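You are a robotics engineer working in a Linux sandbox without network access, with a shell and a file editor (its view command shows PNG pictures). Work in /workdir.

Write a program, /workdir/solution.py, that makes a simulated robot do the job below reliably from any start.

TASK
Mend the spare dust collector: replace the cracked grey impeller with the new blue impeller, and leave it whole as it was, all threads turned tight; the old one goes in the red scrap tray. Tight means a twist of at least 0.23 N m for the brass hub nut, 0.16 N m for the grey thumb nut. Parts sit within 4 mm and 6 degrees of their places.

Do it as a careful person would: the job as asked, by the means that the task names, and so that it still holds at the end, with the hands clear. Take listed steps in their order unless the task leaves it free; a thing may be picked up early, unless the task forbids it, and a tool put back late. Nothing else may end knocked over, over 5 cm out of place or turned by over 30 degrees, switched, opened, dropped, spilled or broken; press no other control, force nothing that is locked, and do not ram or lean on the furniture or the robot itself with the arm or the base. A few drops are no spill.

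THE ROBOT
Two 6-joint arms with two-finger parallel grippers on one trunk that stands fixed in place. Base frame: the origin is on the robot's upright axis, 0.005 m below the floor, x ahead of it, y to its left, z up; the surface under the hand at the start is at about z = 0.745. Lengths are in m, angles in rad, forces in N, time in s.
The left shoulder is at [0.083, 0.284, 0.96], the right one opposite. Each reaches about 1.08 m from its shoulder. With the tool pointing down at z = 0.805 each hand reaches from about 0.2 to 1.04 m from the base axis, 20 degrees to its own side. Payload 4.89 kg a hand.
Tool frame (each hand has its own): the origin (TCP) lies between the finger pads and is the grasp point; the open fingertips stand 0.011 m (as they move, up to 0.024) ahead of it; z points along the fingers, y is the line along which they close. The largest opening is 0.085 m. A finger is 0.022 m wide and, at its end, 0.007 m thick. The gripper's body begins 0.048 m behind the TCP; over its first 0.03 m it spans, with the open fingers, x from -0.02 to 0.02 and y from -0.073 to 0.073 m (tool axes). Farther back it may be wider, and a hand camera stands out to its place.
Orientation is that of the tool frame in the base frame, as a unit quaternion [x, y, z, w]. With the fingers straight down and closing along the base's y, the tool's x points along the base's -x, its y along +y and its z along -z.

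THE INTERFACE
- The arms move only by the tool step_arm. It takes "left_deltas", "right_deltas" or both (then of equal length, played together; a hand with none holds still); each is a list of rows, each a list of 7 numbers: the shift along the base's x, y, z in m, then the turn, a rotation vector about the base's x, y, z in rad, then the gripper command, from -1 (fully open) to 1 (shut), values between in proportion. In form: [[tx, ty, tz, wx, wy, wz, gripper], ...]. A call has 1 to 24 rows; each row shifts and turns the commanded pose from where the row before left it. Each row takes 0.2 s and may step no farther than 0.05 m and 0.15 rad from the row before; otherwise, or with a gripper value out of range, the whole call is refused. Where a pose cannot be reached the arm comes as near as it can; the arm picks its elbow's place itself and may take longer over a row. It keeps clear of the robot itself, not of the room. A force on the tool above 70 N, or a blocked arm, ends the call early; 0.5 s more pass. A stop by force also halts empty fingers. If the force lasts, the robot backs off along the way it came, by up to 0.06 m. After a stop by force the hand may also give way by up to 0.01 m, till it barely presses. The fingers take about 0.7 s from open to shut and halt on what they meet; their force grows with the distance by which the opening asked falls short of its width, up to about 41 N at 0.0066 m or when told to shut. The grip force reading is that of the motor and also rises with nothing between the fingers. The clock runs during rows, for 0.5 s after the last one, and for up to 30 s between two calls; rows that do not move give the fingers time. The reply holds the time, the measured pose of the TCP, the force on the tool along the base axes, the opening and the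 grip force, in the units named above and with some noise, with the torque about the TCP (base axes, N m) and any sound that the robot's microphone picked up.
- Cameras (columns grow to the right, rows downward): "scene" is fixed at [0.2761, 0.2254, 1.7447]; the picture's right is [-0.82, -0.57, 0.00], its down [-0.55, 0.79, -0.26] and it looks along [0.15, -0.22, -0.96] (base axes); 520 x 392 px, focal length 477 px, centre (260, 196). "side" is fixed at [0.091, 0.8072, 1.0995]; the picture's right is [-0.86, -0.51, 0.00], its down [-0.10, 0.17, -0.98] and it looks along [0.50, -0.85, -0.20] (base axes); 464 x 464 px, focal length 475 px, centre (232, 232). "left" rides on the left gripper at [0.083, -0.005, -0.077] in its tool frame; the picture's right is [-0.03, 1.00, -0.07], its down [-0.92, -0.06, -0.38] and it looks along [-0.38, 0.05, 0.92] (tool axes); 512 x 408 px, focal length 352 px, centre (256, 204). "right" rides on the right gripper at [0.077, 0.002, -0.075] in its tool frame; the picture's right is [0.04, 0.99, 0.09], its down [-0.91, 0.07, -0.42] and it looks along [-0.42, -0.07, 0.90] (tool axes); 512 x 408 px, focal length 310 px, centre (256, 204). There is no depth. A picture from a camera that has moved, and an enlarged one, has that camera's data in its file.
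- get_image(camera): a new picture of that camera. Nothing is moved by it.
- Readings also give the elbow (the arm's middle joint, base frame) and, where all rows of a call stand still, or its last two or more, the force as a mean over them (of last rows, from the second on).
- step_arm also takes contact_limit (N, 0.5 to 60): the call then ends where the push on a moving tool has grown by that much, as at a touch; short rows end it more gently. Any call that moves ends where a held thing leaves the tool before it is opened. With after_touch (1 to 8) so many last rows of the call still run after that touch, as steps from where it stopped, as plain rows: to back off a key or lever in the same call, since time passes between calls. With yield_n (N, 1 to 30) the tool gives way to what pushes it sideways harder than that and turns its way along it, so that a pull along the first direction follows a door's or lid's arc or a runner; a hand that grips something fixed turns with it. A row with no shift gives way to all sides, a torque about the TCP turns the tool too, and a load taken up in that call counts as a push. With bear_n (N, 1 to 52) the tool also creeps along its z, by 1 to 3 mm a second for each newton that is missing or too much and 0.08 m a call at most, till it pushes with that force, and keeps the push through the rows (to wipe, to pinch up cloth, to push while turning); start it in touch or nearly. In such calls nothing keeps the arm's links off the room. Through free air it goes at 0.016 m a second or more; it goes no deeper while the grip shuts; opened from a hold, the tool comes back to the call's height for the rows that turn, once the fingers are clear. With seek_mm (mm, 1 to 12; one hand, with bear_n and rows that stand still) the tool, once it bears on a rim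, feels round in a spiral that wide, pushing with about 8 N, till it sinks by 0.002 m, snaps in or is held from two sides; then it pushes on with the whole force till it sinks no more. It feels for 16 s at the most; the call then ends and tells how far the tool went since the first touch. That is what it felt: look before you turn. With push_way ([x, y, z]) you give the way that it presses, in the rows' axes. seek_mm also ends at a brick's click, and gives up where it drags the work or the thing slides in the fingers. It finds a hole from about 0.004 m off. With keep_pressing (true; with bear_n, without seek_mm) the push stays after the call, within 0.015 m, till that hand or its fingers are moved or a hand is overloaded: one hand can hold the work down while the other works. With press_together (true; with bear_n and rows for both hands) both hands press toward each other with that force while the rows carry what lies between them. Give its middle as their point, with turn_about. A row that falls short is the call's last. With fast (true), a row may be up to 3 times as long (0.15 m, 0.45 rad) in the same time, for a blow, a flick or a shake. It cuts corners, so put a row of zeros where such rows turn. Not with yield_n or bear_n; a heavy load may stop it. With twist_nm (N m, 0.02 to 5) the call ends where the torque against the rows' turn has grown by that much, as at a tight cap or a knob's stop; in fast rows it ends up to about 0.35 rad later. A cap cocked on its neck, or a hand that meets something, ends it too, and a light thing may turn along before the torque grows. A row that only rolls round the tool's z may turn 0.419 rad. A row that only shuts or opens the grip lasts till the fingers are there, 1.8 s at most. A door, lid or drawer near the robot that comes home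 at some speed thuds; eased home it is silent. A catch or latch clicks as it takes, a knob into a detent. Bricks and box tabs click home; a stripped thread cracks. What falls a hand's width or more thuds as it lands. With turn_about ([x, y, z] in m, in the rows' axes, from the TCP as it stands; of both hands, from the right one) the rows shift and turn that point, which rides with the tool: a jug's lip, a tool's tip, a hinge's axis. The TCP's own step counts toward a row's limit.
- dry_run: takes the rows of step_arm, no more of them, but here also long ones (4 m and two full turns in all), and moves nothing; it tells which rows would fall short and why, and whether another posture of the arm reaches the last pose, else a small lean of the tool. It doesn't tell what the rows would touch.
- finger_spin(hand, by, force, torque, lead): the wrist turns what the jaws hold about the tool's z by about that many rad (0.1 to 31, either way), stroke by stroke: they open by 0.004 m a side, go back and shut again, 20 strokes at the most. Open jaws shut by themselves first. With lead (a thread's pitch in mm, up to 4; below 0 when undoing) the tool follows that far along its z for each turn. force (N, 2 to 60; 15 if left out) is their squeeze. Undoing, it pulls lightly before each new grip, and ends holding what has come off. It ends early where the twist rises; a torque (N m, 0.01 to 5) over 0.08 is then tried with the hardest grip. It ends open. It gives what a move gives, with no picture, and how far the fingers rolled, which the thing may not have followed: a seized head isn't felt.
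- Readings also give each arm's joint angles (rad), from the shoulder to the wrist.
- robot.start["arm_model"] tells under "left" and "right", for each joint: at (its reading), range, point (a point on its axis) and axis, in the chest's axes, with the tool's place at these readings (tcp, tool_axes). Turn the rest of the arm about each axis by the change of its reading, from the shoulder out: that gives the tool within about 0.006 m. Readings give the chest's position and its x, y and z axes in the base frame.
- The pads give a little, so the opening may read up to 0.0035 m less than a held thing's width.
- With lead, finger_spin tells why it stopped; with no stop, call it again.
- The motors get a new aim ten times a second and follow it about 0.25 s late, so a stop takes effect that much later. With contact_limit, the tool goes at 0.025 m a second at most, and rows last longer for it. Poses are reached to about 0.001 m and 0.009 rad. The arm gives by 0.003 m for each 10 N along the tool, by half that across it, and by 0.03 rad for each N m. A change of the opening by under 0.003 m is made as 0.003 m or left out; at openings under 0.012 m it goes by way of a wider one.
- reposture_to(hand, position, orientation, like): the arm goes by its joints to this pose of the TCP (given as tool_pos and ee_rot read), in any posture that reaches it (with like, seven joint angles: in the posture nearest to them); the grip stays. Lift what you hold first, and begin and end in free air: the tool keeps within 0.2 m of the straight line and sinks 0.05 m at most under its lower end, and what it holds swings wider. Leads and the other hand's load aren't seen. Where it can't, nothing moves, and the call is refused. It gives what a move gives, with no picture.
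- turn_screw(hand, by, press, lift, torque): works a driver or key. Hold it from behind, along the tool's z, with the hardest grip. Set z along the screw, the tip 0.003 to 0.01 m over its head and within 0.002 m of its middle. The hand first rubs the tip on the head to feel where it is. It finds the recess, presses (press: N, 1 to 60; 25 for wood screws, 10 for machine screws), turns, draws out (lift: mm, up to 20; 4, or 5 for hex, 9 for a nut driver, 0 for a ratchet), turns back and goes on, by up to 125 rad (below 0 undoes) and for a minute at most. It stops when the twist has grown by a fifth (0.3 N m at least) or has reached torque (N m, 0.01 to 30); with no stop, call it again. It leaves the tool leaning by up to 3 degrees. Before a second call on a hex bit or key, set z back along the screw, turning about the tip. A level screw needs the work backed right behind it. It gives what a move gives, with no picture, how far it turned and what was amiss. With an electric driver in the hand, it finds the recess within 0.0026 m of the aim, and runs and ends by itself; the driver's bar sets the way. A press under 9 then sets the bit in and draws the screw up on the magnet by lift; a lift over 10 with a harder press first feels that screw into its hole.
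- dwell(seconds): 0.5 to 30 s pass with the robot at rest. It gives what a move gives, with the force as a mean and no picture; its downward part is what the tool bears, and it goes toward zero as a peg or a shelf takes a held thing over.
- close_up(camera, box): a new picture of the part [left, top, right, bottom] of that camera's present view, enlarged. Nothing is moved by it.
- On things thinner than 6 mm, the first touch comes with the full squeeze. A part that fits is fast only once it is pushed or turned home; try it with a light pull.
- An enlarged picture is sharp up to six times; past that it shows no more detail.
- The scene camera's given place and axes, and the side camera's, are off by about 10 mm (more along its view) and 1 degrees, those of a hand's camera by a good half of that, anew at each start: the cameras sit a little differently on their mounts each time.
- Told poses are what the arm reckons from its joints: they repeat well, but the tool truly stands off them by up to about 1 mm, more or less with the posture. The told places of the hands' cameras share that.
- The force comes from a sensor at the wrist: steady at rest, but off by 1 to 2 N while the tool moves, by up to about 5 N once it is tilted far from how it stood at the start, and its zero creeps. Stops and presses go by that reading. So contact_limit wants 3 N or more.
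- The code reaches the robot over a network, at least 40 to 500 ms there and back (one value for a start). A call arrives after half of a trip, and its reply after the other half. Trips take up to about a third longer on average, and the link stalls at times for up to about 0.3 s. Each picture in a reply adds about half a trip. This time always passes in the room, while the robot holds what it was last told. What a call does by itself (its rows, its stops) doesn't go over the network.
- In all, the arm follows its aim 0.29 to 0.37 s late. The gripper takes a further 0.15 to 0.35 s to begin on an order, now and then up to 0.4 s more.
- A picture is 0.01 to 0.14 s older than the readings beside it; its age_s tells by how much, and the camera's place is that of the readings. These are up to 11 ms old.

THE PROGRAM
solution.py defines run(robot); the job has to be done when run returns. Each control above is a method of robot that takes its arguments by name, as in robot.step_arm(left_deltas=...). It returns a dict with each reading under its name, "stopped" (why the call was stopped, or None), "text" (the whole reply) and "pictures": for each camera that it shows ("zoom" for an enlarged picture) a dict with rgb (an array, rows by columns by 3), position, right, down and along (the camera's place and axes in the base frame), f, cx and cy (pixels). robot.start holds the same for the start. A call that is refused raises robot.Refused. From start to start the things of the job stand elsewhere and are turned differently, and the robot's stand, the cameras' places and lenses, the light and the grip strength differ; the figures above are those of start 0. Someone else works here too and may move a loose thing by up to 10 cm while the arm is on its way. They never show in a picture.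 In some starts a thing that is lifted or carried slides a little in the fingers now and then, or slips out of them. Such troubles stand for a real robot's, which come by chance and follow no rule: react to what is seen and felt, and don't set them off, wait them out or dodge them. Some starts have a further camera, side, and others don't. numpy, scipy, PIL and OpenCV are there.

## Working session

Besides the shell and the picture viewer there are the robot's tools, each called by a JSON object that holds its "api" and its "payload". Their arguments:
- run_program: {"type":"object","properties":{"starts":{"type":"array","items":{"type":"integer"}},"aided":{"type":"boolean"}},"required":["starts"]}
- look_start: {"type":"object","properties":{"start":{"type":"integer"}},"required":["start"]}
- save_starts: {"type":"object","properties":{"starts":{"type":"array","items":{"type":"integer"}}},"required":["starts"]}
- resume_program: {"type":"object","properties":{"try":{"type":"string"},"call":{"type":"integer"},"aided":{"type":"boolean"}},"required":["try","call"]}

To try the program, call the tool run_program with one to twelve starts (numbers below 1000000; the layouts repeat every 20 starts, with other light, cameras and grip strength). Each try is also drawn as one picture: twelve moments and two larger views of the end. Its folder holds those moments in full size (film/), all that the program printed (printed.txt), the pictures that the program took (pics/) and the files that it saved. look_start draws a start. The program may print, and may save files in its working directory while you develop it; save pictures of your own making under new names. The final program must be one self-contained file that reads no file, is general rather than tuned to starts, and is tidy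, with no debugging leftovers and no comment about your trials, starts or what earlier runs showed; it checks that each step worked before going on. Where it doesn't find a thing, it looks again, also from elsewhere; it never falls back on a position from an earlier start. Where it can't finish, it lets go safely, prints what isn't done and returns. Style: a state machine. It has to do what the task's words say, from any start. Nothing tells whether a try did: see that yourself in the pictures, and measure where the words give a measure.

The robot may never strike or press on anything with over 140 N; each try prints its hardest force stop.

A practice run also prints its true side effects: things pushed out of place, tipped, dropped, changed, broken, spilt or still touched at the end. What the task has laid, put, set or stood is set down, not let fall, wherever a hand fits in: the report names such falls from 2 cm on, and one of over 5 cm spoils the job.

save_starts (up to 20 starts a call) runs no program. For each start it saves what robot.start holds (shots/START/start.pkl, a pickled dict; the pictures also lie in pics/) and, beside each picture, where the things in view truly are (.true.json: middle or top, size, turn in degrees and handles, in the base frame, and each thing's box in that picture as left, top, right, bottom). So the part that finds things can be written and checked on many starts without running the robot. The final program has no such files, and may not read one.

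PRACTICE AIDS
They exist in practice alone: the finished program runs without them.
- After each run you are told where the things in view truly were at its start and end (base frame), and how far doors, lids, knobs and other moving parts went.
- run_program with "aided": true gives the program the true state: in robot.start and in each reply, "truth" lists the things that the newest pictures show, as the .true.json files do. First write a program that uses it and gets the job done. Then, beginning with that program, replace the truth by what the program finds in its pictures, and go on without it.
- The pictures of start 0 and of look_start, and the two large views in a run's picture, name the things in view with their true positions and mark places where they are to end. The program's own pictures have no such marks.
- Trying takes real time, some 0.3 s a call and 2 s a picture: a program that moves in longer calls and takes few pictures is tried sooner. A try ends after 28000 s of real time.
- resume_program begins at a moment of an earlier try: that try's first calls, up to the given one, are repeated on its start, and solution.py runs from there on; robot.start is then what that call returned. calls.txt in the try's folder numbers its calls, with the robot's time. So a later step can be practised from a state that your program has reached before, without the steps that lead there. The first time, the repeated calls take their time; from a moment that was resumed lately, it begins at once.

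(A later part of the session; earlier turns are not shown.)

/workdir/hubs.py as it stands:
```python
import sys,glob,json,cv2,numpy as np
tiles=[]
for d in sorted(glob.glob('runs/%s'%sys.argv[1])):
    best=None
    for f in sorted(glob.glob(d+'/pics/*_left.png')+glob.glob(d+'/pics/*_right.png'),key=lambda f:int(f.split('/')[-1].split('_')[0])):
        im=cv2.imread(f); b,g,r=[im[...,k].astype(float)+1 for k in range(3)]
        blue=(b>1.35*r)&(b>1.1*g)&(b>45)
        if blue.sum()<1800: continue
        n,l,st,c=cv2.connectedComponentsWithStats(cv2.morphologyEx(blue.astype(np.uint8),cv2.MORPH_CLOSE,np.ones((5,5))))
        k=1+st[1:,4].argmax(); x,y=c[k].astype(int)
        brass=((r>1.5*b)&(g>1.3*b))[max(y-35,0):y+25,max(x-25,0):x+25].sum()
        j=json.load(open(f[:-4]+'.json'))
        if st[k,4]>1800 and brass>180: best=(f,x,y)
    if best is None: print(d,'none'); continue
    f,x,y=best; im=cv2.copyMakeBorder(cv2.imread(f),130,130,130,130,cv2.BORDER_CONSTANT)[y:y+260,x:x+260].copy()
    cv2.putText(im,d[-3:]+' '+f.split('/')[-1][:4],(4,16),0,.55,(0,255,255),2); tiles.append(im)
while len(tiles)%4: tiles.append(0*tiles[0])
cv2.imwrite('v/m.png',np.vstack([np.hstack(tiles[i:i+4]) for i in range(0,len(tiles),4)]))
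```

```bash
cd /workdir
sed -i 's/blue=(b>1.35\*r)&(b>1.1\*g)&(b>45)/blue=(b>1.6*r)\&(b>1.15*g)\&(b>50)/; s/np.ones((5,5))/np.ones((21,21))/; s/brass>180/brass>250/' hubs.py; python3 hubs.py '036_start*'; cmp solution.py runs/036_start263/solution.py && cmp solution.py runs/035_start240/solution.py && echo "file = the one tried"; grep -l Setback runs/03[56]_start*/printed.txt | wc -l; grep -H Setback runs/03[56]_start*/printed.txt | sed 's/.*start//; s/\/printed.txt:Setback//' | cut -c1-100
```

```text
file = the one tried
12
241: the first thumb nut does not turn freely
242: the hub nut is no longer where it was
243: the fingers met something above the fan guard
245: the fingers did not close on the hub nut
245: the fingers met something above the hub nut
247: the unit cannot be made out
248: the fingers met something above the fan guard
248: the unit cannot be made out
252: the left arm was stopped: stopped in row 6 (left hand): the held thing left the tool; the comma
252: the grille slipped out of the fingers
254: the fingers met something above the filter
256: the fan guard is no longer where it was
257: the fingers did not close on the second thumb nut
258: the hub nut is no longer where it was
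263: the left arm was stopped: stopped in row 17 (left hand): the held thing left the tool; the comm
```

View /workdir/v/m.png

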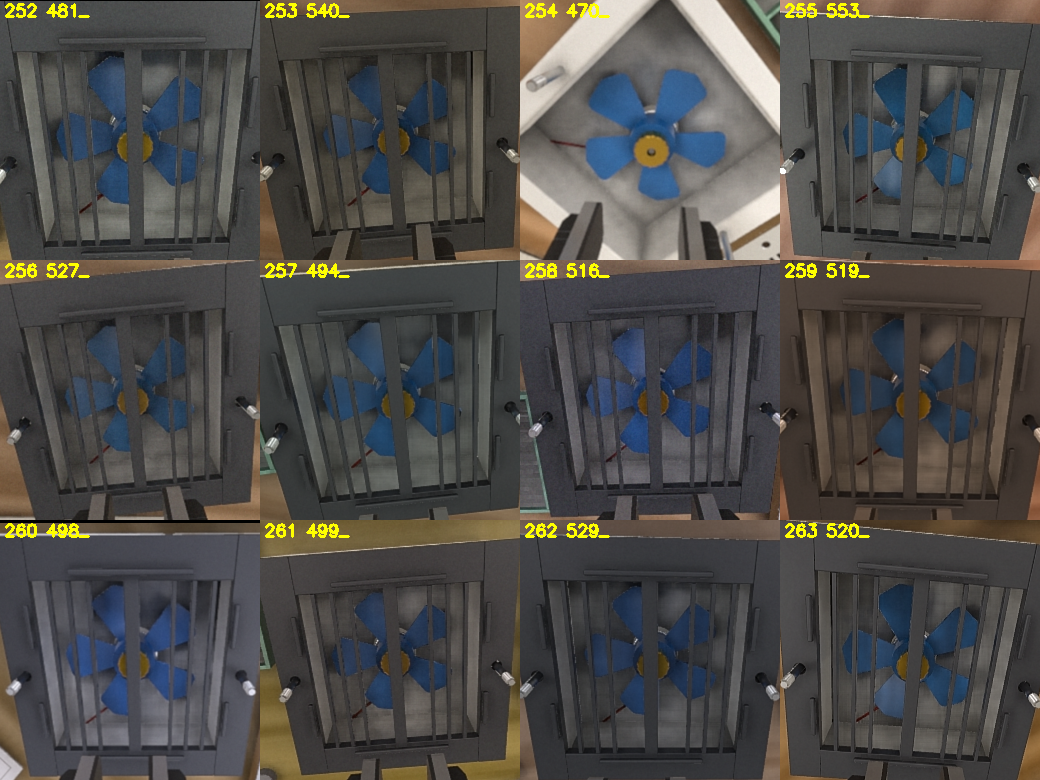

